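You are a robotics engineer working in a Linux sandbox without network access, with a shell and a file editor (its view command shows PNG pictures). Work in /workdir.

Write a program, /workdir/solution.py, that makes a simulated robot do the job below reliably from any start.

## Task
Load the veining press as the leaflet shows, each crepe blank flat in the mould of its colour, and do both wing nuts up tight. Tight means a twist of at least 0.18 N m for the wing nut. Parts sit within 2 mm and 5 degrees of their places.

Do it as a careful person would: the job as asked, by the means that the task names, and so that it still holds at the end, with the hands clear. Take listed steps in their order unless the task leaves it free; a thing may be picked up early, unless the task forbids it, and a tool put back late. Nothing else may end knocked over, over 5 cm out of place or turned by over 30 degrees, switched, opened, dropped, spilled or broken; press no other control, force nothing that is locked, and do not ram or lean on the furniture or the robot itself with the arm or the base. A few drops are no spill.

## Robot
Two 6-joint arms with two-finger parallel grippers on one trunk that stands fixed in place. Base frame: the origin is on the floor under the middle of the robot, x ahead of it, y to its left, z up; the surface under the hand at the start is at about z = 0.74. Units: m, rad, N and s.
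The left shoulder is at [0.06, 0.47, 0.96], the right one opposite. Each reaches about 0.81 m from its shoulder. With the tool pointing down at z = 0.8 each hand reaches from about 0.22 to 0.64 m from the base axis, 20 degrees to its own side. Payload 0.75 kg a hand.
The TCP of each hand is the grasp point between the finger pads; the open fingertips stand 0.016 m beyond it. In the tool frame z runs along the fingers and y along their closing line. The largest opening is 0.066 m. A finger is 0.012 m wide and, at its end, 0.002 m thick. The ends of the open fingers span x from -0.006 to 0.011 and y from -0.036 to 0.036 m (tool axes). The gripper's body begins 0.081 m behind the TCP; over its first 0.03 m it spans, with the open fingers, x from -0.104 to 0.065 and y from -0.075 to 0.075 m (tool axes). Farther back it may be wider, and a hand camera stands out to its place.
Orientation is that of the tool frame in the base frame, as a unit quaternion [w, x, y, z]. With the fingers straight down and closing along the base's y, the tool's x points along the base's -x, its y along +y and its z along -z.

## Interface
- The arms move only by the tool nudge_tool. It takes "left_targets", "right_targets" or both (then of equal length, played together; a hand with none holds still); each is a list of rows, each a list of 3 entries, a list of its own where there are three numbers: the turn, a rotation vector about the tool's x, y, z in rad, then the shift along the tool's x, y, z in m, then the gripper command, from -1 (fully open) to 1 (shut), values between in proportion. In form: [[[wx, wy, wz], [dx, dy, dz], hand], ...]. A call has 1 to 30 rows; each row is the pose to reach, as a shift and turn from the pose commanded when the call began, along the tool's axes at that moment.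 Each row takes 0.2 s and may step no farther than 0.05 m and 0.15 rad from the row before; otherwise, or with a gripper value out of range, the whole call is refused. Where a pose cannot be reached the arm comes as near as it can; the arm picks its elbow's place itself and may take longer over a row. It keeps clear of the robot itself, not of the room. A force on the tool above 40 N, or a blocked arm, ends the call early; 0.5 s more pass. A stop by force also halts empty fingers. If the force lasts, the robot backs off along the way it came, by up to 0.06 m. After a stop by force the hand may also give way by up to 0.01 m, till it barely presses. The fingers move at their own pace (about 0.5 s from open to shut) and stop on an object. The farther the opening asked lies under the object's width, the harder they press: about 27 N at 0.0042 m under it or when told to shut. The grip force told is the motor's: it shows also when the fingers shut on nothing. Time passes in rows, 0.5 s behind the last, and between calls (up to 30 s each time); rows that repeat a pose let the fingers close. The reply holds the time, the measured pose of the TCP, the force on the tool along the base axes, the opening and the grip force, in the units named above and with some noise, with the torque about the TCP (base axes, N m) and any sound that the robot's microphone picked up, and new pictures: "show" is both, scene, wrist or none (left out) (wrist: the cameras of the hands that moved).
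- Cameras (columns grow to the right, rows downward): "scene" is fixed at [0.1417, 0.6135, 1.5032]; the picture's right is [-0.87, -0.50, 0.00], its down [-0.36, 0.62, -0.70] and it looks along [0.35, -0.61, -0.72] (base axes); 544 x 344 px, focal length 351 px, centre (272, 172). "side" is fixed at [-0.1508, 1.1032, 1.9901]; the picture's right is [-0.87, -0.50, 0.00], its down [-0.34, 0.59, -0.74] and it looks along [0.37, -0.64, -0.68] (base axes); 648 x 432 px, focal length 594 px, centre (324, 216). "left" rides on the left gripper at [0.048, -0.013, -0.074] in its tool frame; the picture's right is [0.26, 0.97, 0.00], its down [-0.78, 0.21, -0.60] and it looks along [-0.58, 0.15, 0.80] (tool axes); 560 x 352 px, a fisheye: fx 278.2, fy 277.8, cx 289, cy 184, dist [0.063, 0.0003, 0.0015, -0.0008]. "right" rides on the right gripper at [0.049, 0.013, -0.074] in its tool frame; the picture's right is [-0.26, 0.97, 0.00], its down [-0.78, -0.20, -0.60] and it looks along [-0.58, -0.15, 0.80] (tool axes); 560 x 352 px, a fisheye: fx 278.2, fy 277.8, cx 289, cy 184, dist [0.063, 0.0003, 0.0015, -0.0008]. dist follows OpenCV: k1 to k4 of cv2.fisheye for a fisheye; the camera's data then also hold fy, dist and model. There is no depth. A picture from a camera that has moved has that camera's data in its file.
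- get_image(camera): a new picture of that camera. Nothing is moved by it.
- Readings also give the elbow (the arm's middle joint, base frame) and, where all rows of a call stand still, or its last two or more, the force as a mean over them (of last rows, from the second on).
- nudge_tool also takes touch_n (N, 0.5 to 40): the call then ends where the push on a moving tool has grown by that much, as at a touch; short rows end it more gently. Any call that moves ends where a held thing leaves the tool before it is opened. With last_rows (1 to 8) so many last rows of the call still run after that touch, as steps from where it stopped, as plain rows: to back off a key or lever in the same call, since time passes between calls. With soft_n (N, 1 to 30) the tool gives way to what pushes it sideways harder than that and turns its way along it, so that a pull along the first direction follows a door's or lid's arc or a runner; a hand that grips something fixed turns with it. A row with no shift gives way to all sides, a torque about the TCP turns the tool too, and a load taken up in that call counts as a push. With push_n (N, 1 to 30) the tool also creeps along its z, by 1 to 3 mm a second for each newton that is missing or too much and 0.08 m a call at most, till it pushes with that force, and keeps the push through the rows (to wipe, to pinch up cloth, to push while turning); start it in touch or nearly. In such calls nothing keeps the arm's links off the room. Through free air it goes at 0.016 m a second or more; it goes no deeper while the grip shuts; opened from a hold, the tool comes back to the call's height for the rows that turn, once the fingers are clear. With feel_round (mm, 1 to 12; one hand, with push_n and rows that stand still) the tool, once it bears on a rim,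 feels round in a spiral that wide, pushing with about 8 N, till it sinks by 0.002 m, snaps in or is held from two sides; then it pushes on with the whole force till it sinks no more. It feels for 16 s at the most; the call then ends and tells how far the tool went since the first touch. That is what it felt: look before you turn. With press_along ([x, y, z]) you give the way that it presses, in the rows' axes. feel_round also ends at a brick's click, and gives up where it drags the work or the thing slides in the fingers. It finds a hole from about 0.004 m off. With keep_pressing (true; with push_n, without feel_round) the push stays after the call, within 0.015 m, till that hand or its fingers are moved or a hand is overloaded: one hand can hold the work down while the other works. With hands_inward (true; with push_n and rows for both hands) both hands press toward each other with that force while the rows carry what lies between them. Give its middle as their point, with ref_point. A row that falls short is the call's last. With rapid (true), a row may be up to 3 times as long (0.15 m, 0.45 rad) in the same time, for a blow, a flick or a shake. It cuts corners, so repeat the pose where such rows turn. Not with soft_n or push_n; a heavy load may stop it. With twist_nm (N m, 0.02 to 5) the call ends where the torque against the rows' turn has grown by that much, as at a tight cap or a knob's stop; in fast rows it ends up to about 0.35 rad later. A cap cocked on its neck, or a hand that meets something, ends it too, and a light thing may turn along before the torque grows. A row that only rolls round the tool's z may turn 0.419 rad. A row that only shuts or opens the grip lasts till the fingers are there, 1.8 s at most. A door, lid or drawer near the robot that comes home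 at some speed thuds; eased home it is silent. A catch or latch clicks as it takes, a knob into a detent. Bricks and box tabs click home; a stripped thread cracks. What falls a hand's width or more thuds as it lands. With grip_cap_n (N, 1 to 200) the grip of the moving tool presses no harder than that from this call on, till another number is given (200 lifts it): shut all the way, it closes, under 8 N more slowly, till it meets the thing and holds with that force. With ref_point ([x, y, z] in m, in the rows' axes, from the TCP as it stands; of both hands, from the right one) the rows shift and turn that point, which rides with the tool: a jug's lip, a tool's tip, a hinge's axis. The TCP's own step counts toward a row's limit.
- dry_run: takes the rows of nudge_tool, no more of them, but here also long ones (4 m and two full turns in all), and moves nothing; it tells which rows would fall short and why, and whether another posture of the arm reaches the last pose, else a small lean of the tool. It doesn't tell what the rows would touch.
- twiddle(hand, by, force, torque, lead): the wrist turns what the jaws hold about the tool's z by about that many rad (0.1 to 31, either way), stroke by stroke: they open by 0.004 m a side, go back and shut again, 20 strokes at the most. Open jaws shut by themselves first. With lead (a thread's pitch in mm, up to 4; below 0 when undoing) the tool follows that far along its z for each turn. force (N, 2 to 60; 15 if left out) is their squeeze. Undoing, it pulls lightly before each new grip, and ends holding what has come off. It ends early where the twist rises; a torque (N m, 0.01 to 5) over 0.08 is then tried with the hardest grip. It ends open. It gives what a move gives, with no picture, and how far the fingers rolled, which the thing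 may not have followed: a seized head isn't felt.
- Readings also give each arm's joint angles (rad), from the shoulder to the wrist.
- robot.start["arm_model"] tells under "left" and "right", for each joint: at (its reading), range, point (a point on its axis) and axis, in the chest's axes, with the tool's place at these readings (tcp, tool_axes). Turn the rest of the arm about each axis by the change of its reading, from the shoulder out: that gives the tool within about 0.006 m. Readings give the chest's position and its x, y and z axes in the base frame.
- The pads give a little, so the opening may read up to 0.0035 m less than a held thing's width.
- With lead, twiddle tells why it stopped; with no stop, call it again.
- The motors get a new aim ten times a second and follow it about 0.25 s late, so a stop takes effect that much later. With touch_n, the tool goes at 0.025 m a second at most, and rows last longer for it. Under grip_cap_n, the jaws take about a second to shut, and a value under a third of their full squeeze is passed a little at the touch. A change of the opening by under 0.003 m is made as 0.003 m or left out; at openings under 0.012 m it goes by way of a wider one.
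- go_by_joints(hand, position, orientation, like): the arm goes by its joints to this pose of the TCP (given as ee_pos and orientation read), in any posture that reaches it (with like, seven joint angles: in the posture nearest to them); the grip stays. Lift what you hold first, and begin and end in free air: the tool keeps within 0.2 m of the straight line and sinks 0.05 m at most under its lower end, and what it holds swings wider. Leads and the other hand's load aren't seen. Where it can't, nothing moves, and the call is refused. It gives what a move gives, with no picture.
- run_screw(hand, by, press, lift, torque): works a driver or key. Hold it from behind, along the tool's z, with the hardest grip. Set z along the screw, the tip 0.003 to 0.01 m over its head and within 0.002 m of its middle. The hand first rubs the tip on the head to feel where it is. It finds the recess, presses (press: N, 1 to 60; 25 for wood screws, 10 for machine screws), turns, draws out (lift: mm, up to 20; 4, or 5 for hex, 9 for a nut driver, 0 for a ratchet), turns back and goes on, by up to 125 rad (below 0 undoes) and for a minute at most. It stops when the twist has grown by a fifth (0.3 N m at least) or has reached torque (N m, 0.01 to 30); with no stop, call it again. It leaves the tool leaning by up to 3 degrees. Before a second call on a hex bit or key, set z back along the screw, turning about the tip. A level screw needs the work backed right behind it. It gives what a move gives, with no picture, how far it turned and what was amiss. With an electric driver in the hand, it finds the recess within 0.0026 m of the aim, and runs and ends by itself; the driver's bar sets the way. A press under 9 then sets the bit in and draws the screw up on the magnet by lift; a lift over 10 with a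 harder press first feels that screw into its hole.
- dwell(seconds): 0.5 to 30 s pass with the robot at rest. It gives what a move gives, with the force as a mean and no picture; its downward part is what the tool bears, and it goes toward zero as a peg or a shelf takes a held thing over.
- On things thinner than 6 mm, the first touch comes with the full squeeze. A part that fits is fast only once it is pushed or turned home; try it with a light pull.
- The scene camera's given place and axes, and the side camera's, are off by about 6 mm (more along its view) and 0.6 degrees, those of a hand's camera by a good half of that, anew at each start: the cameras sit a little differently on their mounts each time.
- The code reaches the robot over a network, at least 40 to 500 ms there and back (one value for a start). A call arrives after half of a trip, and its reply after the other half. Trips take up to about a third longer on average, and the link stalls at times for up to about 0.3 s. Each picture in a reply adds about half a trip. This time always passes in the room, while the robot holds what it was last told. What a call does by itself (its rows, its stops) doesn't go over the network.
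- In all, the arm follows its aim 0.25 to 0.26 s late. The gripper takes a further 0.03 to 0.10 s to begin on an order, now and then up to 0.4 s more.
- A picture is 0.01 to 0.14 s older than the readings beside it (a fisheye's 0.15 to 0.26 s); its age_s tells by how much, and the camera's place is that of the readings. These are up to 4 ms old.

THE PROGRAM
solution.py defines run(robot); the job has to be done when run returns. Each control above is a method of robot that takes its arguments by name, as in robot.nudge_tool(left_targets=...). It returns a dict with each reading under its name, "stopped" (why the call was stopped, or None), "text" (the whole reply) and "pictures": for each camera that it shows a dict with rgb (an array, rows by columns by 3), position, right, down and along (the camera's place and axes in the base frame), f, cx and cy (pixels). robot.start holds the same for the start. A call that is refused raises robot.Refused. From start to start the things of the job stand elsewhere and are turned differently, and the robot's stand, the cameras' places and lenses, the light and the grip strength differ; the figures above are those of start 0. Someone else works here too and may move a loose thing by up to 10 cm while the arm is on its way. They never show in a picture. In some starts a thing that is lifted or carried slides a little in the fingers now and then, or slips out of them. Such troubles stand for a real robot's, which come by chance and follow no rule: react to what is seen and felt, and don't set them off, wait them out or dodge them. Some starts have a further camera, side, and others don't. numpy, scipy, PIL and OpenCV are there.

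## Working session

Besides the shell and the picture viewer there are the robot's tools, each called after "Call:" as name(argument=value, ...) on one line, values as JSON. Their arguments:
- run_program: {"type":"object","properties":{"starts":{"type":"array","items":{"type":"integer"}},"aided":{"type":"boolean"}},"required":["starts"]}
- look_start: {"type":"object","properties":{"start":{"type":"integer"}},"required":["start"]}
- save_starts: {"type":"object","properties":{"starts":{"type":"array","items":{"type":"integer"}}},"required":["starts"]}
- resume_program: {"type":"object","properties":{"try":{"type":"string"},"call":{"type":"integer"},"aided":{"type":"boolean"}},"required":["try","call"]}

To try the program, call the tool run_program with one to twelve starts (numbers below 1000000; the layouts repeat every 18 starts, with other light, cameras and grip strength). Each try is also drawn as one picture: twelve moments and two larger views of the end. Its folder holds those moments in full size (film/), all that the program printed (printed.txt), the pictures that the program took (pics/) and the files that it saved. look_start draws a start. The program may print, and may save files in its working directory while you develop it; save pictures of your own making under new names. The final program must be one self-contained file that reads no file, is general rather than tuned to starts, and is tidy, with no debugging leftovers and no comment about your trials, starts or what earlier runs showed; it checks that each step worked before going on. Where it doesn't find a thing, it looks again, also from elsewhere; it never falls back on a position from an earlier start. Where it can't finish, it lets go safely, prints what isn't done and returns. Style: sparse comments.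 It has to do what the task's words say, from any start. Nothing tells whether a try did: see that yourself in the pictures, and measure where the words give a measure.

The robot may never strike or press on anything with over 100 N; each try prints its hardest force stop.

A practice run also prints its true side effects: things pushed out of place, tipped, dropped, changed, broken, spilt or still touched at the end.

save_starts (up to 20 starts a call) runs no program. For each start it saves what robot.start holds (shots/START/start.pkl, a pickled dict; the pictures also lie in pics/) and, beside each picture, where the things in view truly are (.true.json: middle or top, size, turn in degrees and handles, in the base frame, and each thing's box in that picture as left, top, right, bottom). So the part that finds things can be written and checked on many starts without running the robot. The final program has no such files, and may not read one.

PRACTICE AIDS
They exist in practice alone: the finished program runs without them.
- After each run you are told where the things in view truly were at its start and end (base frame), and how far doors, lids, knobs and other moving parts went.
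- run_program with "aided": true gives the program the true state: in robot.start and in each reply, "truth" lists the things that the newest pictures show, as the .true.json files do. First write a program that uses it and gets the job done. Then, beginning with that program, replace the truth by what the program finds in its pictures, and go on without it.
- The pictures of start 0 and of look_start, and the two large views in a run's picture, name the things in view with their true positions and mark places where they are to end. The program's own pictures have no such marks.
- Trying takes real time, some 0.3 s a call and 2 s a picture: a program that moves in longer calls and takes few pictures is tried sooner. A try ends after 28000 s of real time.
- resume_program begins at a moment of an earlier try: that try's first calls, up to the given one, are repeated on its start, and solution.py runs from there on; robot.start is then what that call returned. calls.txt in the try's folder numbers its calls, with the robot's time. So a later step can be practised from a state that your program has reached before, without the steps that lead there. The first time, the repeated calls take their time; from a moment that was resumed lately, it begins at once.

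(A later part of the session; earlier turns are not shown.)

```bash
cd /workdir; ls; wc -l src/*; cat build.sh; cat src/p1_base.py src/p2_arm.py
```

```text
__pycache__
build.sh
dev
pics
runs
shots
solution.py
src
start0
tmp
   177 src/p1_base.py
   189 src/p2_arm.py
   424 src/p3_vision.py
   188 src/p4_nut.py
   275 src/p5_bench.py
   329 src/p6_handling.py
   205 src/p7_nuts.py
   246 src/p8_job.py
  2033 total
#!/bin/sh
cd /workdir; cat src/p[1-8]*.py "$@" > solution.py; python3 -m py_compile solution.py
"""Loads the veining press in the leaflet's order and does both wing nuts up tight."""
import contextlib
import functools
import itertools

import cv2
import numpy as np
from scipy.spatial.transform import Rotation

TABLE = 0.74
BOARD_TOP = TABLE + 0.018
X, Y, Z = np.eye(3)


class Trouble(Exception):
    """A step did not work."""


class NotFound(Trouble):
    """A thing was not seen anywhere."""


# ---------------------------------------------------------------- geometry

def turn(vector):
    vector = np.asarray(vector, float)
    angle = np.sqrt(vector @ vector)
    if angle < 1e-12:
        return np.eye(3)
    x, y, z = vector / angle
    k = np.array([[0, -z, y], [z, 0, -x], [-y, x, 0]])
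    return np.eye(3) + np.sin(angle) * k + (1 - np.cos(angle)) * k @ k


def rotvec(matrix):
    return Rotation.from_matrix(matrix[:3, :3]).as_rotvec()


def frame(position=(0, 0, 0), axes=np.eye(3)):
    pose = np.eye(4)
    pose[:3, :3], pose[:3, 3] = axes, position
    return pose


def flat(x, y, z, yaw):
    return frame((x, y, z), turn(yaw * Z))


def twist(vector):
    return frame(vector[:3], turn(vector[3:6]))


def inverse(pose):
    return frame(-pose[:3, 3] @ pose[:3, :3], pose[:3, :3].T)


def apply(pose, points):
    return np.asarray(points, float) @ pose[:3, :3].T + pose[:3, 3]


def shifted(pose, shift):
    return frame(pose[:3, 3] + shift, pose[:3, :3])


def turned(pose, vector, about):
    """The pose after a turn about a point, both given in the base frame."""
    r = turn(vector)
    return frame(about + r @ (pose[:3, 3] - about), r @ pose[:3, :3])


def nudged(pose, change, axes):
    """The pose after a shift along some axes and a turn about them."""
    return shifted(turned(pose, axes @ change[3:], pose[:3, 3]), axes @ change[:3])


def blend(start, end, part):
    axes = start[:3, :3] @ turn(part * rotvec(inverse(start) @ end))
    return frame(start[:3, 3] + part * (end[:3, 3] - start[:3, 3]), axes)


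def apart(a, b):
    """Distance and angle between two poses."""
    return np.linalg.norm(a[:3, 3] - b[:3, 3]), np.linalg.norm(rotvec(inverse(a) @ b))


def yaw_of(pose):
    return np.arctan2(pose[1, 0], pose[0, 0])


def tilt_of(pose):
    return np.arccos(np.clip(pose[2, 2], -1, 1))


def heading(angle):
    return np.array([np.cos(angle), np.sin(angle), 0])


def unit(vector):
    return vector / np.linalg.norm(vector, axis=-1, keepdims=True)


def cheapest_first(options):
    return [option for _, option in sorted(options, key=lambda option: option[0])]


def wrap(angle, period=2 * np.pi):
    return (angle + period / 2) % period - period / 2


def pointing(yaw, pitch=0.0, slope=0.0):
    """Axes of a tool that points down with its camera looking along yaw.

    Pitch swings the fingertips forward about the closing line, slope swings them to the left.
    """
    return turn(yaw * Z) @ turn(slope * X) @ turn(-pitch * Y) @ np.diag([-1.0, 1, -1])


# ---------------------------------------------------------------- arm model

UPPER_ARM, FOREARM, HAND, KINK = 0.30585, 0.3, 0.19974, 0.19595
FINGERTIP, WIDEST, STRETCH = 0.016, 0.066, 0.597
LOWEST = np.array([-2.9, -1.7, 0.46, -2.9, 0.12, -2.98])
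HIGHEST = np.array([2.9, 1.205, 2.9, 2.9, 2.13, 2.98])
SAG = np.array([0, 2.9, 2.2, 3.0, 3.0, 0]) * 1e-3
FRICTION = np.array([5.5, 1.5, 3.0, 4.5, 5.0, 6.0]) * 1e-3
FRICTION_PER_LOAD = np.array([0, 1.5, 1.2, 1.5, 1.5, 0]) * 1e-3
JOG_SCATTER = np.array([1.2, 1.5, 1.8, 1.2, 1.2, 1.2]) * 1e-3

# What is calibrated: joint zeros, the camera's seat, its lens, and the arm's mount.
JOINTS, CAMERA, LENS, MOUNT = slice(0, 6), slice(6, 12), slice(12, 15), slice(15, 21)
ERROR_SPREAD = np.r_[0.002, 0.02, 0.02, 0.04, 0.04, 0.06, [0.004] * 3, [0.007] * 3,
                     2.5, 2.5, 0.005, 1e-6, 1e-6, 0.003, 0.01, 0.01, 1e-6]


def chain(shoulder, q):
    """Points on the joints' axes, the axes, and the pose of the TCP."""
    waist = turn(q[0] * Z)
    elbow = shoulder + UPPER_ARM * (waist @ turn((q[1] + KINK) * Y))[:, 2]
    forearm = waist @ turn((q[1] + q[2]) * Y)
    wrist = elbow + FOREARM * forearm[:, 2]
    rolled = forearm @ turn(q[3] * Z)
    tool = rolled @ turn(q[4] * Y) @ turn(q[5] * Z)
    points = np.array([shoulder, shoulder, elbow, wrist, wrist, wrist])
    axes = np.array([Z, waist[:, 1], waist[:, 1], forearm[:, 2], rolled[:, 1], tool[:, 2]])
    return points, axes, frame(wrist + HAND * tool[:, 2], tool)


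def forward(shoulder, q):
    return chain(shoulder, q)[2]


def jacobian(shoulder, q, point):
    points, axes, _ = chain(shoulder, q)
    return np.vstack([np.cross(axes, point - points).T, axes.T])


def solve_joints(shoulder, pose):
    wrist = pose[:3, 3] - HAND * pose[:3, 2] - shoulder
    cosine = (wrist @ wrist - UPPER_ARM ** 2 - FOREARM ** 2) / (2 * UPPER_ARM * FOREARM)
    bend = np.arccos(np.clip(cosine, -1, 1))
    waist = np.arctan2(wrist[1], wrist[0])
    lift = (np.arctan2(np.hypot(wrist[0], wrist[1]), wrist[2]) - KINK
            - np.arctan2(FOREARM * np.sin(bend), UPPER_ARM + FOREARM * np.cos(bend)))
    m = (turn(waist * Z) @ turn((lift + bend + KINK) * Y)).T @ pose[:3, :3]
    return np.array([waist, lift, bend + KINK, np.arctan2(m[1, 2], m[0, 2]),
                     np.arccos(np.clip(m[2, 2], -1, 1)), np.arctan2(m[2, 1], -m[2, 0])])


def gravity_load(shoulder, q):
    points, axes, tool = chain(shoulder, q)
    hand = points[3] + 0.09 * tool[:3, 2] - 0.015 * tool[:3, 0]
    load = np.zeros(6)
    for centre, mass, joints in ((points[1:3].mean(0), 0.8, 2), (points[2:4].mean(0), 0.7, 3), (hand, 0.9, 6)):
        load[:joints] += (axes * np.cross(centre - points, -9.81 * mass * Z)).sum(1)[:joints]
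    return load


class Arm:
    """One arm, steered joint by joint so that sag, friction and joint offsets can be made up for."""

    def __init__(self, robot, side):
        self.robot, self.side = robot, side
        self.sign = 1 if side == "left" else -1
        self.shoulder = np.array([0.06, 0.47 * self.sign, 0.96])
        self.joint_signs = np.array([-1, 1, 1, -1, 1, -1]) if side == "left" else np.ones(6)
        self.errors = np.zeros(len(ERROR_SPREAD))
        self.groups = []
        self.table_tones = None
        self.trim = np.zeros(6)
        self.width, self.pressing = WIDEST, 0
        self.read(robot.start)
        self.goal, self.aim = self.q.copy(), self.q.copy()
        self.seat = inverse(self.pose) @ camera_of(robot.start["pictures"][side])
        self.view = None
        self.held, self.pinched = None, 0.0

    def read(self, reply):
        self.reply = reply
        w, x, y, z = reply[self.side + "_orientation"]
        told = frame(reply[self.side + "_ee_pos"], Rotation.from_quat([x, y, z, w]).as_matrix())
        q = np.delete(reply[self.side + "_joint angles"], 2) * self.joint_signs
        pose = forward(self.shoulder, q)
        weights = np.repeat([1 / 0.00006, 1 / 0.0006], 3)
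        miss = np.r_[told[:3, 3] - pose[:3, 3], rotvec(told @ inverse(pose))] * weights
        j = jacobian(self.shoulder, q, pose[:3, 3]) * weights[:, None]
        self.q = q + np.linalg.solve(j.T @ j + np.eye(6) / 0.0004 ** 2, j.T @ miss)
        self.opening = reply[self.side + "_opening"]

    def mount(self, errors):
        foot = np.r_[self.shoulder[:2], TABLE]
        return frame(foot) @ twist(errors[MOUNT]) @ frame(-foot)

    def placed(self, q, errors=None):
        """Where the tool truly is at these readings."""
        errors = self.errors if errors is None else errors
        return self.mount(errors) @ forward(self.shoulder, q + errors[JOINTS])

    @property
    def pose(self):
        return self.placed(self.q)

    @property
    def target(self):
        return self.placed(self.goal)

    def joints(self, pose):
        return solve_joints(self.shoulder, inverse(self.mount(self.errors)) @ pose) - self.errors[JOINTS]

    def reaches(self, pose, margin=0.0):
        q = self.joints(pose)
        return all(np.all((LOWEST + margin < v) & (v < HIGHEST - margin)) for v in (q, q + self.errors[JOINTS]))

    def resting(self, q):
        """The aim that holds the joints here with no load on their friction."""
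        load = gravity_load(self.shoulder, q)
        if self.pressing:
            load += self.pressing * jacobian(self.shoulder, q, forward(self.shoulder, q)[:3, 3])[2]
        return q - SAG * load - self.trim

    def drag(self, q):
        return FRICTION + FRICTION_PER_LOAD * abs(gravity_load(self.shoulder, q))

    def send(self, aims, **options):
        """Plays joint aims as rows. Returns False if the robot ended a call early."""
        steps = []
        for aim in aims:
            last = steps[-1] if steps else self.aim
            distance, angle = apart(forward(self.shoulder, last), forward(self.shoulder, aim))
            count = int(max(distance / 0.044, angle / 0.135)) + 1
            steps += [last + (aim - last) * (k + 1) / count for k in range(count)]
        for first in range(0, len(steps), 30):
            part = steps[first:first + 30]
            origin = inverse(forward(self.shoulder, self.aim))
            moves = [origin @ forward(self.shoulder, aim) for aim in part]
            if not self.call([(rotvec(m), m[:3, 3]) for m in moves], part[-1], **options):
                return False
        return True

    def call(self, moves, aim, **options):
        grip = float(np.clip(1 - 2 * self.width / WIDEST, -1, 1))
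        rows = [[[float(v) for v in spin], [float(v) for v in shift], grip] for spin, shift in moves]
        self.read(self.robot.nudge_tool(**{self.side + "_targets": rows}, **options))
        self.aim = aim
        if self.reply["stopped"] or "out of reach" in self.reply["text"]:
            self.goal, self.aim = self.q.copy(), self.resting(self.q)
            return False
        return True

    def follow(self, path, ease=True, **options):
        """Runs through joint readings, each aim set ahead against the friction, and eases off at the end."""
        aims = []
        for q in path:
            aims.append(self.resting(q) + self.drag(q) * np.clip((q - self.goal) / 3e-4, -1, 1))
            self.goal = q
        return self.send(aims + [self.resting(self.goal)] * ease, **options)

    def between(self, start, end):
        """Joint readings along a straight line."""
        distance, angle = apart(start, end)
        count = int(max(distance / 0.01, angle / 0.05)) + 1
        return [self.joints(blend(start, end, (k + 1) / count)) for k in range(count)]

    def run_through(self, path, step=0.04, **options):
        """Follows a path at so much a row, starting and ending gently."""
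        path = np.array([self.goal] + list(path))
        poses = [forward(self.shoulder, q) for q in path]
        lengths = np.cumsum([0] + [max(d, a * 0.32) + 1e-7 for d, a in map(apart, poses, poses[1:])])
        for count in range(1, 400):
            speeds = np.minimum(step, np.minimum(0.012 * np.arange(1, count + 1), 0.003 * np.arange(count, 0, -1) ** 1.6))
            if speeds.sum() >= lengths[-1]:
                break
        marks = np.cumsum(speeds) * lengths[-1] / speeds.sum()
        return self.follow(np.array([np.interp(marks, lengths, joint) for joint in path.T]).T, **options)

    def line(self, pose, step=0.04, **options):
        if not self.reaches(pose, -0.02):
            raise Trouble(f"the {self.side} arm does not reach")
        return self.run_through(self.between(self.target, pose), step, **options)

    def settle(self, pose, within=0.001, points=((0, 0, FINGERTIP),), tries=8, height=0.5):
        """Jogs the joints, the wrist's rather than the others, till some points of the tool are at their places."""
        gain, last, weights = np.array([1, 1.25, 1, 1, 1, 1]), np.zeros(6), np.array([1, 1, height])
        for left in range(tries, -1, -1):
            now = apply(self.pose, points)
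            off, askew = (apply(pose, points) - now) * weights, rotvec(pose @ inverse(self.pose))
            if np.linalg.norm(off, axis=1).max() < within and np.linalg.norm(askew) < 0.02 or not left:
                break
            slopes = [jacobian(self.shoulder, self.q, point) for point in now]
            rows = np.vstack([j[:3] * weights[:, None] for j in slopes] + [0.03 * slopes[0][3:]])
            wanted, options = np.r_[off.ravel(), 0.03 * askew], []
            for chosen in itertools.product((0, 1), repeat=6):
                step = np.linalg.solve((rows * chosen).T @ (rows * chosen) + 1e-5 * np.eye(6), (rows * chosen).T @ wanted)
                options.append((np.sum((rows @ step - wanted) ** 2) + np.sum((rows * chosen * JOG_SCATTER) ** 2), step))
            step = cheapest_first(options)[0]
            way = np.sign(step)
            gain, last = gain + 0.15 * (way * last > 0) - 0.1 * (way * last < 0), way
            goal = self.q + step
            if not self.send([self.resting(goal) + gain * way * self.drag(goal), self.resting(goal)]):
                break
            self.trim += 0.1 * abs(way) * np.clip(self.q - goal, -0.005, 0.005)
        self.goal = self.q.copy()
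        return np.linalg.norm(off, axis=1).max()

    def push(self, force):
        """Presses straight down on what the tool touches; with no force, stops pressing."""
        self.goal, self.pressing = self.q.copy(), force
        self.send([(self.aim + self.resting(self.q)) / 2, self.resting(self.q)])

    def roll(self, angle, step=0.3, **options):
        """Turns the last joint alone. Returns False if that was stopped."""
        count = int(abs(angle) / step) + 1
        self.goal = self.goal + angle * np.eye(6)[5]
        moves = [(angle * (k + 1) / count * Z, 0 * Z) for k in range(count)]
        return self.call(moves, self.aim + angle * np.eye(6)[5], **options)

    @property
    def torque(self):
        """What resists a clockwise turn of the downward tool."""
        return self.reply[self.side + "_torque"][2]

    def grip(self, width, force=200):
        self.width, self.view = width, None
        return self.send([self.aim] * 2, grip_cap_n=force)

    def look(self):
        """A picture taken while the arm stood still."""
        for _ in range(4):
            before = self.pose
            self.send([self.aim], show="wrist")
            distance, angle = apart(before, self.pose)
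            if distance < 0.0004 and angle < 0.0015:
                break
        self.view = View(self.reply["pictures"][self.side], self)
        return self.view

    def resync(self):
        """Makes the robot's commanded pose known again. Only for free air."""
        aim = self.resting(self.q)
        pose = forward(self.shoulder, aim)
        x, y, z, w = Rotation.from_matrix(pose[:3, :3]).as_quat()
        like = np.insert(aim * self.joint_signs, 2, 0)
        self.read(self.robot.go_by_joints(hand=self.side, position=pose[:3, 3].tolist(),
                                          orientation=[float(v) for v in (w, x, y, z)], like=like.tolist()))
        self.goal, self.aim = self.q.copy(), aim
```

```bash
cd /workdir; cat src/p3_vision.py src/p4_nut.py
```

```text
# ---------------------------------------------------------------- pictures

# Redness and yellowness beyond the table's, from log ratios of the channels: lowest and highest of each.
COLOURS = {
    "green": ((-1.0, -0.38), (-0.15, 0.7)),
    "pink": ((0.12, 0.6), (-0.75, -0.22)),
    "blue": ((-0.6, -0.2), (-0.8, -0.3)),
    "lime": ((-3.0, -0.7), (0.9, 6.0)),
    "magenta": ((0.8, 5.0), (-2.5, -0.45)),
    "orange": ((0.02, 0.17), (-0.12, 0.45)),
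    "pale": ((-0.1, -0.022), (-0.17, 0.07)),
    "steel": ((-0.2, 0.05), (-0.55, -0.17)),
    "brass": ((-0.8, 0.2), (0.36, 6.0)),
    "gleam": ((-0.4, -0.11), (-0.12, 0.6)),
}
SHINY = ("steel", "brass")


def sample(image, pixels):
    shape, row = pixels.shape[:-1], pixels.reshape(-1, 2).astype(np.float32)
    grid = np.pad(row, ((0, -len(row) % 512), (0, 0))).reshape(-1, 512, 2)
    values = cv2.remap(image, grid[..., 0], grid[..., 1], cv2.INTER_LINEAR, borderMode=cv2.BORDER_CONSTANT)
    return values.reshape((-1,) + image.shape[2:])[:len(row)].reshape(shape + image.shape[2:])


def camera_of(picture):
    u, _, v = np.linalg.svd(np.array([picture["right"], picture["down"], picture["along"]], float).T)
    return frame(picture["position"], u @ v)


class View:
    """A picture from a hand camera. Its place follows the arm's calibration."""

    def __init__(self, picture, arm):
        self.arm, self.q = arm, arm.q.copy()
        self.focal = np.array([picture["f"], picture.get("fy", picture["f"])])
        self.centre = np.array([picture["cx"], picture["cy"]], float)
        self.bend = np.array(picture["dist"], float)
        rgb = np.asarray(picture["rgb"], np.float32)
        logs = np.log(cv2.GaussianBlur(rgb, (0, 0), 1.0) + 4)
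        tones = np.dstack([logs[..., 0] - logs[..., 1], logs[..., 1] - logs[..., 2], logs.max(2)])
        if arm.table_tones is None:
            wood = (tones[..., 2] > 4.2) & (tones[..., 0] > 0.04) & (tones[..., 1] > 0.15)
            arm.table_tones = np.median(tones[wood], 0)
        self.tones = tones - arm.table_tones
        self.tones[..., 0] -= 0.3 * self.tones[..., 1]
        self.clear, self.glaring = self.not_fingers(), rgb[..., :2].min(2) > 235
        red_green, green_blue, brightness = arm.table_tones
        white = np.exp(brightness - np.cumsum([0, red_green - 0.17, green_blue - 0.32]))
        self.image = cv2.GaussianBlur(rgb, (0, 0), 0.7) / white.astype(np.float32)
        self.tints = 2 * (self.image - self.image.mean(2, keepdims=True))

    def not_fingers(self):
        dark = (self.tones[..., 2] < -0.85).astype(np.uint8)
        _, labels = cv2.connectedComponents(dark)
        thick = cv2.erode((self.tones[..., 2] < -1.2).astype(np.uint8), np.ones((19, 19), np.uint8)) > 0
        fingers = np.isin(labels, np.unique(labels[thick])) & (dark > 0)
        clear = cv2.erode(1 - fingers.astype(np.float32), np.ones((7, 7), np.uint8))
        clear[:3], clear[-3:], clear[:, :3], clear[:, -3:] = 0, 0, 0, 0
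        return clear

    def hand(self, errors=None):
        return self.arm.placed(self.q, errors)

    def place(self, errors=None):
        errors = self.arm.errors if errors is None else errors
        return self.hand(errors) @ self.arm.seat @ twist(errors[CAMERA])

    def pixels(self, local, errors=None):
        """Where points, given in the camera's frame, lie in the picture."""
        lens = (self.arm.errors if errors is None else errors)[LENS]
        radius = np.maximum(np.hypot(local[..., 0], local[..., 1]), 1e-9)
        angle = np.minimum(np.arctan2(radius, local[..., 2]), 1.5)
        bent = angle * np.polyval(np.r_[self.bend[::-1], 1], angle ** 2)
        return self.centre + lens[:2] + self.focal * (1 + lens[2]) * local[..., :2] * (bent / radius)[..., None]

    def project(self, points):
        return self.pixels(apply(inverse(self.place()), points))

    def sight(self, pixel):
        """The direction in which a pixel looks."""
        lens = self.arm.errors[LENS]
        flat_offset = (pixel - self.centre - lens[:2]) / (self.focal * (1 + lens[2])) + 1e-9
        angle = bent = np.linalg.norm(flat_offset)
        for _ in range(6):
            angle = bent / np.polyval(np.r_[self.bend[::-1], 1], angle ** 2)
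        return self.place()[:3, :3] @ np.r_[np.sin(angle) * flat_offset / bent, np.cos(angle)]

    def sees(self, points):
        return sample(self.clear, self.project(points)) > 0.99

    def paint(self, points, clear):
        """Marks the part of the picture that some points span as in sight or as hidden."""
        hull = cv2.convexHull(np.round(self.project(points)).astype(np.int32))
        cv2.fillConvexPoly(self.clear, hull, clear)
        cv2.polylines(self.clear, [hull], True, clear, 9)

    def likeness(self, colour):
        """From 0 to 1 for each pixel."""
        result = np.clip((self.tones[..., 2] + 1.3) / 0.3, 0, 1)
        for channel, (low, high) in enumerate(COLOURS[colour]):
            value, blur = self.tones[..., channel], 0.1 * min(high - low, 1.5)
            result = result * np.clip(np.minimum(value - low, high - value) / (2 * blur) + 0.5, 0, 1)
        return result.astype(np.float32)

    def edges_near(self, edges, pose, reach, image):
        """Finds the picture's edge across each edge point: pixels, normals, and which were seen and found."""
        relative = inverse(self.place()) @ pose
        at = self.pixels(apply(relative, edges[:, :3]))
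        along = unit(self.pixels(apply(relative, edges[:, :3] + 1e-4 * edges[:, 3:])) - at + 1e-9)
        across = along[:, ::-1] * [1, -1]
        steps = np.arange(-reach - 1, reach + 1.01, 0.5)
        profile = sum(sample(image, (at + k * along)[:, None] + steps[:, None] * across[:, None]) for k in (-1, 0, 1))
        slope = np.linalg.norm(profile[:, 2:] - profile[:, :-2], axis=2) / 3
        steps, rows = steps[1:-1], np.arange(len(at))
        peak = np.pad((slope[:, 1:-1] >= slope[:, :-2]) & (slope[:, 1:-1] >= slope[:, 2:]), ((0, 0), (1, 1)))
        best = np.argmax((peak * slope * np.exp(-0.5 * (steps / reach) ** 2))[:, 1:-1], 1) + 1
        before, top, after = (slope[rows, best + k] for k in (-1, 0, 1))
        offset = steps[best] + 0.25 * np.clip((before - after) / np.minimum(before - 2 * top + after, -1e-6), -2, 2)
        found = at + offset[:, None] * across
        seen = (sample(self.clear, at) > 0.99) & (sample(self.clear, found) > 0.99)
        return found, across, seen, seen & peak[rows, best] & (top > 0.02)


# ---------------------------------------------------------------- shapes

STUD_SPACING, STUD_RADIUS, STUD_TIP, STUD_HEIGHT = 0.132, 0.0039, 0.0031, 0.096
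BASE, PLATE, POCKET = 0.022, 0.014, 0.004
STUDS = np.array([[STUD_SPACING / 2, 0, 0], [-STUD_SPACING / 2, 0, 0]])


def rim(corners, z, step=0.003):
    """Points and tangents along a closed outline."""
    parts = []
    for start, end in zip(corners, np.roll(corners, -1, 0)):
        count = max(int(np.linalg.norm(end - start) / step), 1)
        points = start + (end - start) * ((np.arange(count) + 0.5) / count)[:, None]
        parts.append(np.c_[points, np.full(count, z), np.tile(unit(end - start), (count, 1)), np.zeros(count)])
    return np.vstack(parts)


def rectangle(length, width):
    return np.array([[1, 1], [-1, 1], [-1, -1], [1, -1]]) * [length / 2, width / 2]


def circle(radius, x=0.0, count=24):
    angles = np.arange(count) * 2 * np.pi / count
    return np.c_[x + radius * np.cos(angles), radius * np.sin(angles)]


def leaf(length, width):
    """A blank's outline. It lies a little behind the middle of the wire."""
    x = np.linspace(-1, 1, 15)[:-1]
    half = np.c_[x * length / 2, (1 - x ** 2) * width / 2]
    return np.vstack([half, -half]) - [0.0009, 0]


class Shape:
    """A flat-topped thing. Its frame lies in the middle of its underside, with x along it."""

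    def __init__(self, name, colour, outline, height, marks=(), period=np.pi):
        self.name, self.colour, self.outline, self.height, self.period = name, colour, outline, height, period
        self.length, self.width = np.ptp(outline, axis=0)
        self.rims = np.vstack([rim(corners, height) for corners in (outline, *marks)])
        grid = np.mgrid[-1:1:25j, -1:1:9j].reshape(2, -1).T * [self.length / 2, self.width / 2] * 0.85
        inside = [cv2.pointPolygonTest((1e3 * outline).astype(np.float32), tuple(1.1e3 * p), False) > 0 for p in grid]
        self.face = np.c_[grid[inside], np.full(sum(inside), height)]
        self.hull = np.vstack([rim(outline, z, 0.01)[:, :3] for z in (0, height)])
        self.lumps, self.holes = [self.hull], np.array([np.r_[mark.mean(0), 0] for mark in marks])

    def edges(self, eye):
        return self.rims


class Studs:
    """The steel parts of the press's studs over a stack, and the washers on them if there are any."""
    name, colour, period = "studs", "steel", np.pi

    def __init__(self, stack, feet=STUDS, washers=False):
        self.feet, self.stack, self.washers = feet, stack, washers
        self.heights = np.arange(max(stack + 0.005, 0.066), STUD_HEIGHT - 0.003, 0.0007)[:, None]

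    def edges(self, eye):
        parts = []
        for stud in self.feet:
            sight = (eye - stud) * [1, 1, 0]
            angle = np.arccos(min(STUD_RADIUS / np.linalg.norm(sight), 1))
            for side in (1, -1):
                foot = stud + STUD_RADIUS * turn(side * angle * Z) @ unit(sight)
                parts.append(np.c_[foot + self.heights * Z, np.tile(Z, (len(self.heights), 1))])
            top = rim(circle(STUD_TIP, stud[0], 32), STUD_HEIGHT)
            parts.append(top[unit(top[:, :2] - stud[:2]) @ unit(sight[:2]) < (0.6 if self.washers else -0.4)])
            if self.washers:
                parts.append(rim(circle(0.012, stud[0], 32), self.stack + 0.003))
        return np.vstack(parts)


HOLES = [circle(0.0045, x) for x in STUDS[:, 0]]
LEAF_MOULD = Shape("leaf mould", "green", rectangle(0.16, 0.05), PLATE, HOLES)
PETAL_MOULD = Shape("petal mould", "pink", rectangle(0.16, 0.05), PLATE, HOLES)
COVER_MOULD = Shape("cover mould", "blue", rectangle(0.16, 0.05), PLATE, HOLES)
PRESSURE_PLATE = Shape("pressure plate", "orange", rectangle(0.176, 0.052), PLATE, HOLES)
LEAF_BLANK = Shape("leaf blank", "lime", leaf(0.084, 0.03), 0.0018)
PETAL_BLANK = Shape("petal blank", "magenta", leaf(0.084, 0.03), 0.0018)
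WASHERS = [Shape("washer", "steel", circle(0.012, count=40), 0.003, [circle(0.0044)], period=0) for _ in STUDS]
BOARD = Shape("blank board", "pale", rectangle(0.21, 0.27), 0.018)
PRESS = Shape("press base", "orange", rectangle(0.198, 0.088), BASE - 0.0013)

# Stands and pegs on the blank board: x, y, length, width, top.
BOARD_FITTINGS = ([(x, y, size, size, 0.031) for x in (0.06, -0.06) for y, size in ((-0.1, 0.018), (-0.035, 0.007))]
                  + [(0, y, 0.062, 0.013, 0.026) for y in (0.035, 0.1)])
STANDS = np.array([[0, 0.1, 0.026], [0, 0.035, 0.026], [-0.06, -0.1, 0.026], [0.06, -0.1, 0.026]])
PEGS = np.array([[0.06, -0.035, 0.021], [-0.06, -0.035, 0.021]])
RACK_PARTS = [(0, 0, 0.2, 0.31, 0.018), (0.03, 0, 0.008, 0.3, 0.026), (-0.03, 0, 0.008, 0.3, 0.026)]


# ---------------------------------------------------------------- finding and measuring

def least_squares(misses, start, spread, scale, rounds=3, prior=None):
    """Robust Gauss-Newton; spread tells how far each unknown may be from its prior."""
    x = np.array(start, float)
    prior = x.copy() if prior is None else prior
    for _ in range(rounds):
        miss = misses(x)
        slopes = np.stack([(misses(x + 1e-3 * step) - miss) / 1e-3 for step in np.diag(spread)], 1)
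        weights = 1 / (scale ** 2 + miss ** 2) / 4
        normal = slopes.T @ (slopes * weights[:, None]) + np.eye(len(x))
        x -= spread * np.linalg.solve(normal, slopes.T @ (weights * miss) + (x - prior) / spread)
    return x


class Sighting:
    """The edges of one shape as found in one view."""

    def __init__(self, shape, pose, view, reach):
        self.shape, self.view = shape, view
        edges = shape.edges(apply(inverse(pose), view.place()[:3, 3]))
        image = view.tints if isinstance(shape, Studs) and not shape.washers else view.image
        found, across, seen, good = view.edges_near(edges, pose, reach, image)
        self.points, self.found, self.across = edges[good, :3], found[good], across[good]
        self.seen, self.total = seen.sum(), len(edges)

    def misses(self, relative, errors=None):
        return ((self.view.pixels(apply(relative, self.points), errors) - self.found) * self.across).sum(1)


LEVEL = np.array([0.02, 0.02, 1e-5, 1e-5, 1e-5, 0.2])
NEARLY_LEVEL = np.array([0.02, 0.02, 0.002, 0.015, 0.015, 0.2])
FREE = np.array([0.02, 0.02, 0.02, 0.1, 0.1, 0.2])
TUMBLED = np.repeat([0.005, 0.2], 3)
IN_HAND = np.array([0.01, 0.005, 0.005, 0.05, 0.1, 0.05])


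def fit(shape, pose, views, spread=LEVEL, reaches=(10, 6, 3, 2, 1.5), axes=np.eye(3)):
    """Moves the pose till the shape's edges lie on those in the views. The spread is along the axes.

    Returns it with the share of the edges in sight that match, and the share in sight.
    """
    x = np.zeros(6)
    eyes = [inverse(view.place()) for view in views]
    for reach in reaches:
        sightings = [Sighting(shape, nudged(pose, x, axes), view, reach) for view in views]

        def misses(change):
            now = nudged(pose, change, axes)
            return np.concatenate([s.misses(eye @ now) for s, eye in zip(sightings, eyes)])

        x = least_squares(misses, x, spread, 0.15 * reach, 2, np.zeros(6))
    seen = sum(s.seen for s in sightings)
    return nudged(pose, x, axes), (abs(misses(x)) < 0.8).sum() / max(seen, 10), seen / sum(s.total for s in sightings)


def like(pose, other, shape):
    """The same pose of a symmetric thing, turned to be nearest to another."""
    angle = yaw_of(inverse(pose) @ other)
    return pose @ flat(0, 0, 0, angle - wrap(angle, shape.period) if shape.period else angle)


def coloured(shape, pose, view):
    """How much of the shape's top has its colour, as far as it is in sight."""
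    points = apply(pose, shape.face)
    seen = view.sees(points)
    return sample(view.likeness(shape.colour), view.project(points))[seen].sum() / max(seen.sum(), 10)


def held_pose(shape, view, seat):
    """Where a held thing is, also if it has slid or tipped between the pads; None if it isn't seen there."""
    best, middle, axes = (0, None), np.array([0, 0, FINGERTIP - 0.005]), view.hand()[:3, :3]
    if shape.colour in SHINY:
        gap = view.arm.opening / 2 - 0.003
        view.paint(apply(view.hand(), list(itertools.product((-0.025, 0.025), (-gap, gap), (0.005, 0.03)))), 1)
        tipping = 0.01 if shape in NUTS else 1
        spread = IN_HAND * [1, 1, 0.01, tipping, tipping, 1]
        pose, matched, _ = fit(shape, view.hand() @ seat, [view], spread, (10, 6, 3, 2, 1.5), axes)
        best = matched + 0.15, pose
    spins = (0, 0.3, -0.3, 0.6, -0.6) if shape in NUTS and seat[2, 2] < -0.7 else (0,)
    slides = itertools.product((0, 0.003, 0.007), (0, 0.004, -0.004), (0, 1, -1, 2, -2, 4, -4), spins)
< truncated lines 298-329 >
...ape)
        if best[spot] < 0.5:
            break
        poses.append(flat(*grid[spot], yaws[which[spot]]))
        best[np.linalg.norm(grid - grid[spot], axis=2) < 0.6 * shape.width] = -1
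    return poses


def detect(shape, view, near, radius, spread=NEARLY_LEVEL):
    """Poses of the shape in one view, the most certain first."""
    results = []
    for guess in candidates(shape, view, near, radius):
        away = unit((guess[:3, 3] - view.place()[:3, 3]) * [1, 1, 0])
        best = (0.5, None)
        for shift in (0 * away, away, -away, guess[:3, 0], -guess[:3, 0], guess[:3, 1], -guess[:3, 1]):
            pose, matched, seen = fit(shape, shifted(guess, 0.5 * max(shape.height, 0.004) * shift), [view], spread, (8, 5, 3, 2, 1.5))
            if matched > best[0] and seen > 0.4 and coloured(shape, pose, view) > 0.5:
                best = matched, pose
            if best[0] > 0.85:
                break
        if best[1] is not None:
            results.append((-best[0] - coloured(shape, best[1], view), best[1]))
    return cheapest_first(results)


def pose_in(shape, views, rough, spread=FREE):
    """The pose that several views show about at a rough one; None if there is none."""
    def better(best, guess):
        pose, matched, seen = fit(shape, guess, views, spread, (6, 3, 2, 1.5))
        good = matched > best[0] and seen > 0.4 and max(coloured(shape, pose, view) for view in views) > 0.5
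        return (matched, pose) if good else best

    guesses = [like(pose, rough, shape) for view in views for pose in detect(shape, view, rough[:3, 3], 0.03, spread)[:2]]
    matched, pose = functools.reduce(better, [rough] + guesses, (0.5, None))
    if shape.length > 0.1 and matched < 0.85:
        slid = [(rough if pose is None else pose) @ frame(step * 0.005 * X) for step in (1, -1, 2, -2, 3, -3)]
        matched, pose = functools.reduce(better, slid, (matched, pose))
    return pose


def pose_near(shape, view, rough):
    """The pose of a thing that has at most slid a little from a measured one; None if it isn't there."""
    spread = np.array([0.003, 0.003, 0.001 if shape.length > 0.1 else 1e-5, 0.003, 0.003, 0.03])
    pose, matched, _ = fit(shape, rough, [view], spread, (8, 5, 3, 2, 1.5))
    return pose if matched > 0.45 and (shape.colour in SHINY or coloured(shape, pose, view) > 0.5) else None


def bundle(arm, groups, scale):
    """Fits the arm's errors to groups [pose, sightings] of level things at rest."""
    size = len(ERROR_SPREAD)

    def level(k, x):
        dx, dy, dyaw = x[size + 3 * k:size + 3 * k + 3]
        return groups[k][0] @ flat(dx, dy, 0, dyaw)

    def misses(x):
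        eyes = {view: inverse(view.place(x[:size])) for view in {s.view for _, group in groups for s in group}}
        return np.concatenate([s.misses(eyes[s.view] @ level(k, x), x[:size])
                               for k, (_, group) in enumerate(groups) for s in group])

    spread = np.r_[ERROR_SPREAD, [0.05, 0.05, 0.3] * len(groups)]
    start = np.r_[arm.errors, np.zeros(3 * len(groups))]
    x = least_squares(misses, start, spread, scale, 3, start * (spread < 1e-5))
    for k, pose in enumerate([level(k, x) for k in range(len(groups))]):
        groups[k][0] = pose
    arm.errors = x[:size]


def calibrate(arm, views, things):
    """Calibrates from views of things, given as (shape, rough pose). Returns their poses, or None if they don't agree."""
    groups = []
    for shape, pose in things:
        found = [(view, detect(shape, view, pose[:3, 3], 0.07, NEARLY_LEVEL if arm.groups else FREE)) for view in views]
        group = [Sighting(shape, like(poses[0], pose, shape), view, 1.5) for view, poses in found if poses]
        groups.append([pose, group])
    if len({s.view for _, group in groups for s in group}) < 0.5 * len(views):
        return None
    before = arm.errors, [pose for pose, _ in arm.groups]
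    for scale in (20, 4, 1):
        bundle(arm, arm.groups + groups, scale)
    for reach in (4, 2):
        for (shape, _), group in zip(things, groups):
            parts = [shape, Studs(BASE)] if shape is PRESS else [shape]
            group[1] = [Sighting(part, group[0], view, reach) for part in parts for view in views]
        bundle(arm, arm.groups + groups, 0.15 * reach)
    misses = np.concatenate([s.misses(inverse(s.view.place()) @ pose) for pose, group in groups for s in group])
    arm.typical = np.mean(abs(misses) < 0.8) * len(misses) / sum(s.seen for _, group in groups for s in group)
    if (abs(misses) < 0.8).sum() < 0.6 * sum(s.seen for _, group in groups for s in group):
        arm.errors = before[0]
        for group, pose in zip(arm.groups, before[1]):
            group[0] = pose
        return None
    arm.groups += groups
    return [pose for pose, _ in groups]


# ---------------------------------------------------------------- wing nuts

HUB_RADIUS, HUB_HEIGHT, BORE_RADIUS, WING_THICKNESS = 0.008, 0.012, 0.004, 0.003
WING = np.array([[7, 3.2], [14.3, 6.3], [19.4, 14.7], [18.4, 21], [12.4, 21], [7, 11.3]]) * 1e-3


class Prism:
    """A convex outline drawn out from one height to another, placed by a pose."""

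    def __init__(self, outline, low, high, pose):
        sides = unit(np.roll(outline, -1, 0) - outline)
        normals = np.r_[np.c_[sides[:, 1], -sides[:, 0], 0 * sides[:, 0]], [-Z, Z]]
        count = len(outline)
        self.limits = np.r_[(normals[:count, :2] * outline).sum(1), -low, high]
        edges, faces = [], []
        for k in range(count):
            for start, end, pair in ((np.r_[outline[k - 1], low], np.r_[outline[k], low], ((k - 1) % count, count)),
                                     (np.r_[outline[k - 1], high], np.r_[outline[k], high], ((k - 1) % count, count + 1)),
                                     (np.r_[outline[k], low], np.r_[outline[k], high], ((k - 1) % count, k))):
                steps = max(int(np.linalg.norm(end - start) / 0.001), 1)
                for part in (np.arange(steps) + 0.5) / steps:
                    edges.append(np.r_[apply(pose, start + part * (end - start)), pose[:3, :3] @ unit(end - start)])
                    faces.append(pair)
        self.edges, self.faces = np.array(edges), np.array(faces)
        self.normals = normals @ pose[:3, :3].T
        self.limits += self.normals @ pose[:3, 3]

    def silhouette(self, eye):
        facing = self.normals @ eye > self.limits
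        return self.edges[facing[self.faces[:, 0]] != facing[self.faces[:, 1]]]

    def crossed(self, eye, points):
        """How far along the lines of sight they enter the prism, as a share of the way to the points; inf if not."""
        rates = (points - eye) @ self.normals.T + 1e-12
        shares = (self.limits + 0.0002 - self.normals @ eye) / rates
        enter, leave = np.where(rates < 0, shares, -np.inf).max(1), np.where(rates > 0, shares, np.inf).min(1)
        return np.where(enter < leave, enter, np.inf)


class Nut:
    """A wing nut. Its frame lies in the middle of its seat, with x along the wings."""
    name, colour, period = "wing nut", "brass", np.pi
    length, width, height = 0.039, 2 * HUB_RADIUS, 0.021
    holes, middle = np.zeros((1, 3)), np.array([0, 0, 0.009])

    def __init__(self):
        wings = [flat(0, 0, 0, yaw) @ frame(axes=turn(np.pi / 2 * X)) for yaw in (0, np.pi)]
        self.parts = [Prism(circle(HUB_RADIUS, count=32), 0, HUB_HEIGHT, np.eye(4))]
        self.parts += [Prism(WING, -WING_THICKNESS / 2, WING_THICKNESS / 2, pose) for pose in wings]
        self.lumps = [part.edges[:, :3] for part in self.parts]
        self.hull = np.vstack([lump[::4] for lump in self.lumps])
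        inner = [apply(pose, np.c_[WING.mean(0) + share * (WING - WING.mean(0)), np.zeros(6)]) for pose in wings for share in (0.4, 0.8)]
        self.face = np.vstack(inner + [np.c_[circle(0.0068, count=8), np.full(8, z)] for z in (0.001, HUB_HEIGHT - 0.001)])

    def edges(self, eye):
        """The outline as seen from a point, and the rims of the hub's face."""
        found = []
        for part in self.parts:
            edges = part.silhouette(eye)
            free = np.all([np.isinf(other.crossed(eye, edges[:, :3])) for other in self.parts if other is not part], 0)
            found.append(edges[free])
        if abs(unit(eye - self.middle)[2]) > 0.4:
            bore, outer = (rim(circle(radius, count=32), HUB_HEIGHT * (eye[2] > 0)) for radius in (BORE_RADIUS, HUB_RADIUS))
            rims = np.vstack([bore, outer[outer[:, :2] @ eye[:2] > 0]])
            found.append(rims[np.all([wing.crossed(eye, rims[:, :3]) > 1 for wing in self.parts[1:]], 0)])
        return np.vstack(found)


NUTS = [Nut() for _ in STUDS]
NUT = NUTS[0]


@functools.lru_cache(4)
def brassiness(view):
    return np.maximum(view.likeness("brass"), view.likeness("gleam") * (view.tones[..., 2] > 0.05))


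def off_brass(view):
    """For each pixel, how far it is from any that may show brass."""
    possible = (brassiness(view) > 0.3) | (view.clear < 0.5) | view.glaring
    return cv2.distanceTransform((~possible).astype(np.uint8), cv2.DIST_L2, 3)


def brass_spots(views, height):
    """Points about at a height where the views agree on a patch of brass of a nut's size, the most certain first."""
    rays = []
    for view in views:
        mask = ((brassiness(view) > 0.6) & (view.clear > 0.5)).astype(np.uint8)
        mask = cv2.morphologyEx(mask, cv2.MORPH_OPEN, np.ones((3, 3), np.uint8))
        mask = cv2.morphologyEx(mask, cv2.MORPH_CLOSE, np.ones((7, 7), np.uint8))
        _, labels, stats, centres = cv2.connectedComponentsWithStats(mask)
        depth = cv2.distanceTransform(mask, cv2.DIST_L2, 3)
        for k in range(1, len(centres)):
            eye, sight = view.place()[:3, 3], view.sight(centres[k])
            scale, patch = (height - eye[2]) / min(sight[2], -0.3) / view.focal[0], labels == k
            sized = max(stats[k, 2:4]) * scale < 0.06 and depth[patch].max() * scale > 0.0035 and stats[k, 4] * scale ** 2 > 1e-4
            redness, yellowness, _ = view.tones[patch].T
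            if sight[2] < -0.3 and sized and -0.31 < np.median(redness) < 0.02 and np.percentile(yellowness, 80) > 0.55:
                rays.append((eye, sight))
    spots = []
    while rays:
        eyes, sights = np.array(rays).transpose(1, 0, 2)
        points = eyes + sights * ((height - eyes[:, 2]) / sights[:, 2])[:, None]
        gaps = np.linalg.norm(np.cross(points[:, None] - eyes, sights), axis=2)
        best = np.argmax(np.maximum(0.015 - gaps, 0).sum(1))
        near = gaps[best] < 0.015
        across = np.eye(3) - sights[near, :, None] * sights[near, None]
        spot = np.linalg.solve(across.sum(0) + 0.05 * np.eye(3), np.einsum("kij,kj->i", across, eyes[near]) + 0.05 * points[best])
        if near.sum() > max(0.5 * sum(view.sees(spot) for view in views), min(len(views) - 1, 1)) and spot[0] < 0.75:
            spots.append(spot)
        rays = [ray for ray, gap in zip(rays, gaps[best]) if gap > 0.022]
    return spots


def overlap(pose, view):
    """How well a nut's silhouette and the brass about it agree in a view."""
    brass = (brassiness(view) > 0.5) * view.clear
    drawn = np.zeros(brass.shape, np.uint8)
    for lump in NUT.lumps:
        cv2.fillConvexPoly(drawn, cv2.convexHull(np.round(16 * view.project(apply(pose, lump))).astype(np.int32)), 1, shift=4)
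    inner, around = cv2.erode(drawn, np.ones((3, 3), np.uint8)) * view.clear, (cv2.dilate(drawn, np.ones((21, 21), np.uint8)) - drawn)
    return (inner * np.maximum(brass, view.glaring)).sum() / max(inner.sum() + (around * brass).sum(), 100)


def best_nut(views, guesses, freedom, count):
    """Fits those of some poses that lie best on the brass in the views. Returns the best fit's merit and pose."""
    maps, eyes = [off_brass(view) for view in views], [inverse(view.place()) for view in views]

    def strays(points):
        return np.concatenate([sample(m, v.pixels(apply(e, points))) for m, v, e in zip(maps, views, eyes)], -1)

    best = (0, None)
    misfit = (np.minimum(strays(np.array([apply(guess, NUT.face) for guess in guesses])), 10) ** 2).mean(1)
    for k in np.argsort(misfit)[:count]:
        spread, axes = freedom(guesses[k])
        change = least_squares(lambda x: strays(apply(nudged(guesses[k], x, axes), NUT.hull)), np.zeros(6), spread, 2, 6)
        for guess in (guesses[k], nudged(guesses[k], change, axes)):
            pose, matched, seen = fit(NUT, guess, views, spread, (5, 3, 2, 1.5, 1.5), axes)
            merit = (matched + np.mean([overlap(pose, view) for view in views])) / 2
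            if merit > best[0] and seen > 0.5:
                best = merit, pose
    return best


def upright_nut(views, rough):
    """The pose of an upright nut within 2 cm of a rough one, and about as high; None if there is none."""
    steps = np.linspace(-0.02, 0.02, 15)
    guesses = [rough @ flat(x, y, 0, yaw) for x, y, yaw in itertools.product(steps, steps, np.arange(16) * np.pi / 16)]
    merit, pose = best_nut(views, guesses, lambda _: (np.array([0.005, 0.005, 0.005, 1e-5, 1e-5, 0.2]), np.eye(3)), 10)
    return pose if merit > 0.55 else None


def nut_near(view, rough):
    """The pose of a nut that has at most slid a little from a rough one; None if there is none."""
    spread, axes = nut_freedom(rough)
    shifts = [(0, 0), *circle(0.002, count=6), *circle(0.0045, count=12)]
    fits = [fit(NUT, shifted(rough, (x, y, 0)), [view], spread * [1, 1, 0.01, 1, 1, 1], (6, 4, 3, 2, 1.5), axes) for x, y in shifts]
    pose, matched, _ = max(fits, key=lambda result: result[1])
    return pose if matched > 0.45 and overlap(pose, view) > 0.3 else None


def nut_freedom(pose):
    """How a nut at rest may be off a pose: the spread and its axes."""
    lying = abs(pose[2, 2]) < 0.05
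    axes = turn(np.arctan2(pose[1, 2], pose[0, 2]) * Z)
    return np.array([0.005, 0.005, 0.0003, 0.1 if lying else 1e-4, 1e-4, 0.2]), axes


RESTING = [np.eye(3), turn(2.13 * X)] + [turn(np.pi / 2 * X) @ turn(roll * Z) for roll in (-0.32, 0, 0.32)]


def nut_pose(views, spot, floors):
    """The pose of the nut that several views show about at a point, over one of some floors; None if there is none."""
    sight = sum(unit(view.place()[:3, 3] - spot) for view in views)

    def at(height, axes):
        return frame(spot + sight * (height - spot[2]) / sight[2] - axes @ NUT.middle, axes)

    resting = [at(floor - ((NUT.hull - NUT.middle) @ axes[2]).min(), turn(yaw * Z) @ axes)
               for floor in floors for axes in RESTING for yaw in np.arange(32) * np.pi / 16]
    merit, pose = best_nut(views, resting, nut_freedom, 14)
    if merit < 0.82:
        tumbled = [at(spot[2], axes) for axes in Rotation.random(1500, random_state=0).as_matrix()]
        other_merit, other = best_nut(views, tumbled, lambda _: (TUMBLED, np.eye(3)), 14)
        if other_merit - 0.05 > merit:
            merit, pose = other_merit - 0.05, other
    return pose if merit > 0.62 else None
```

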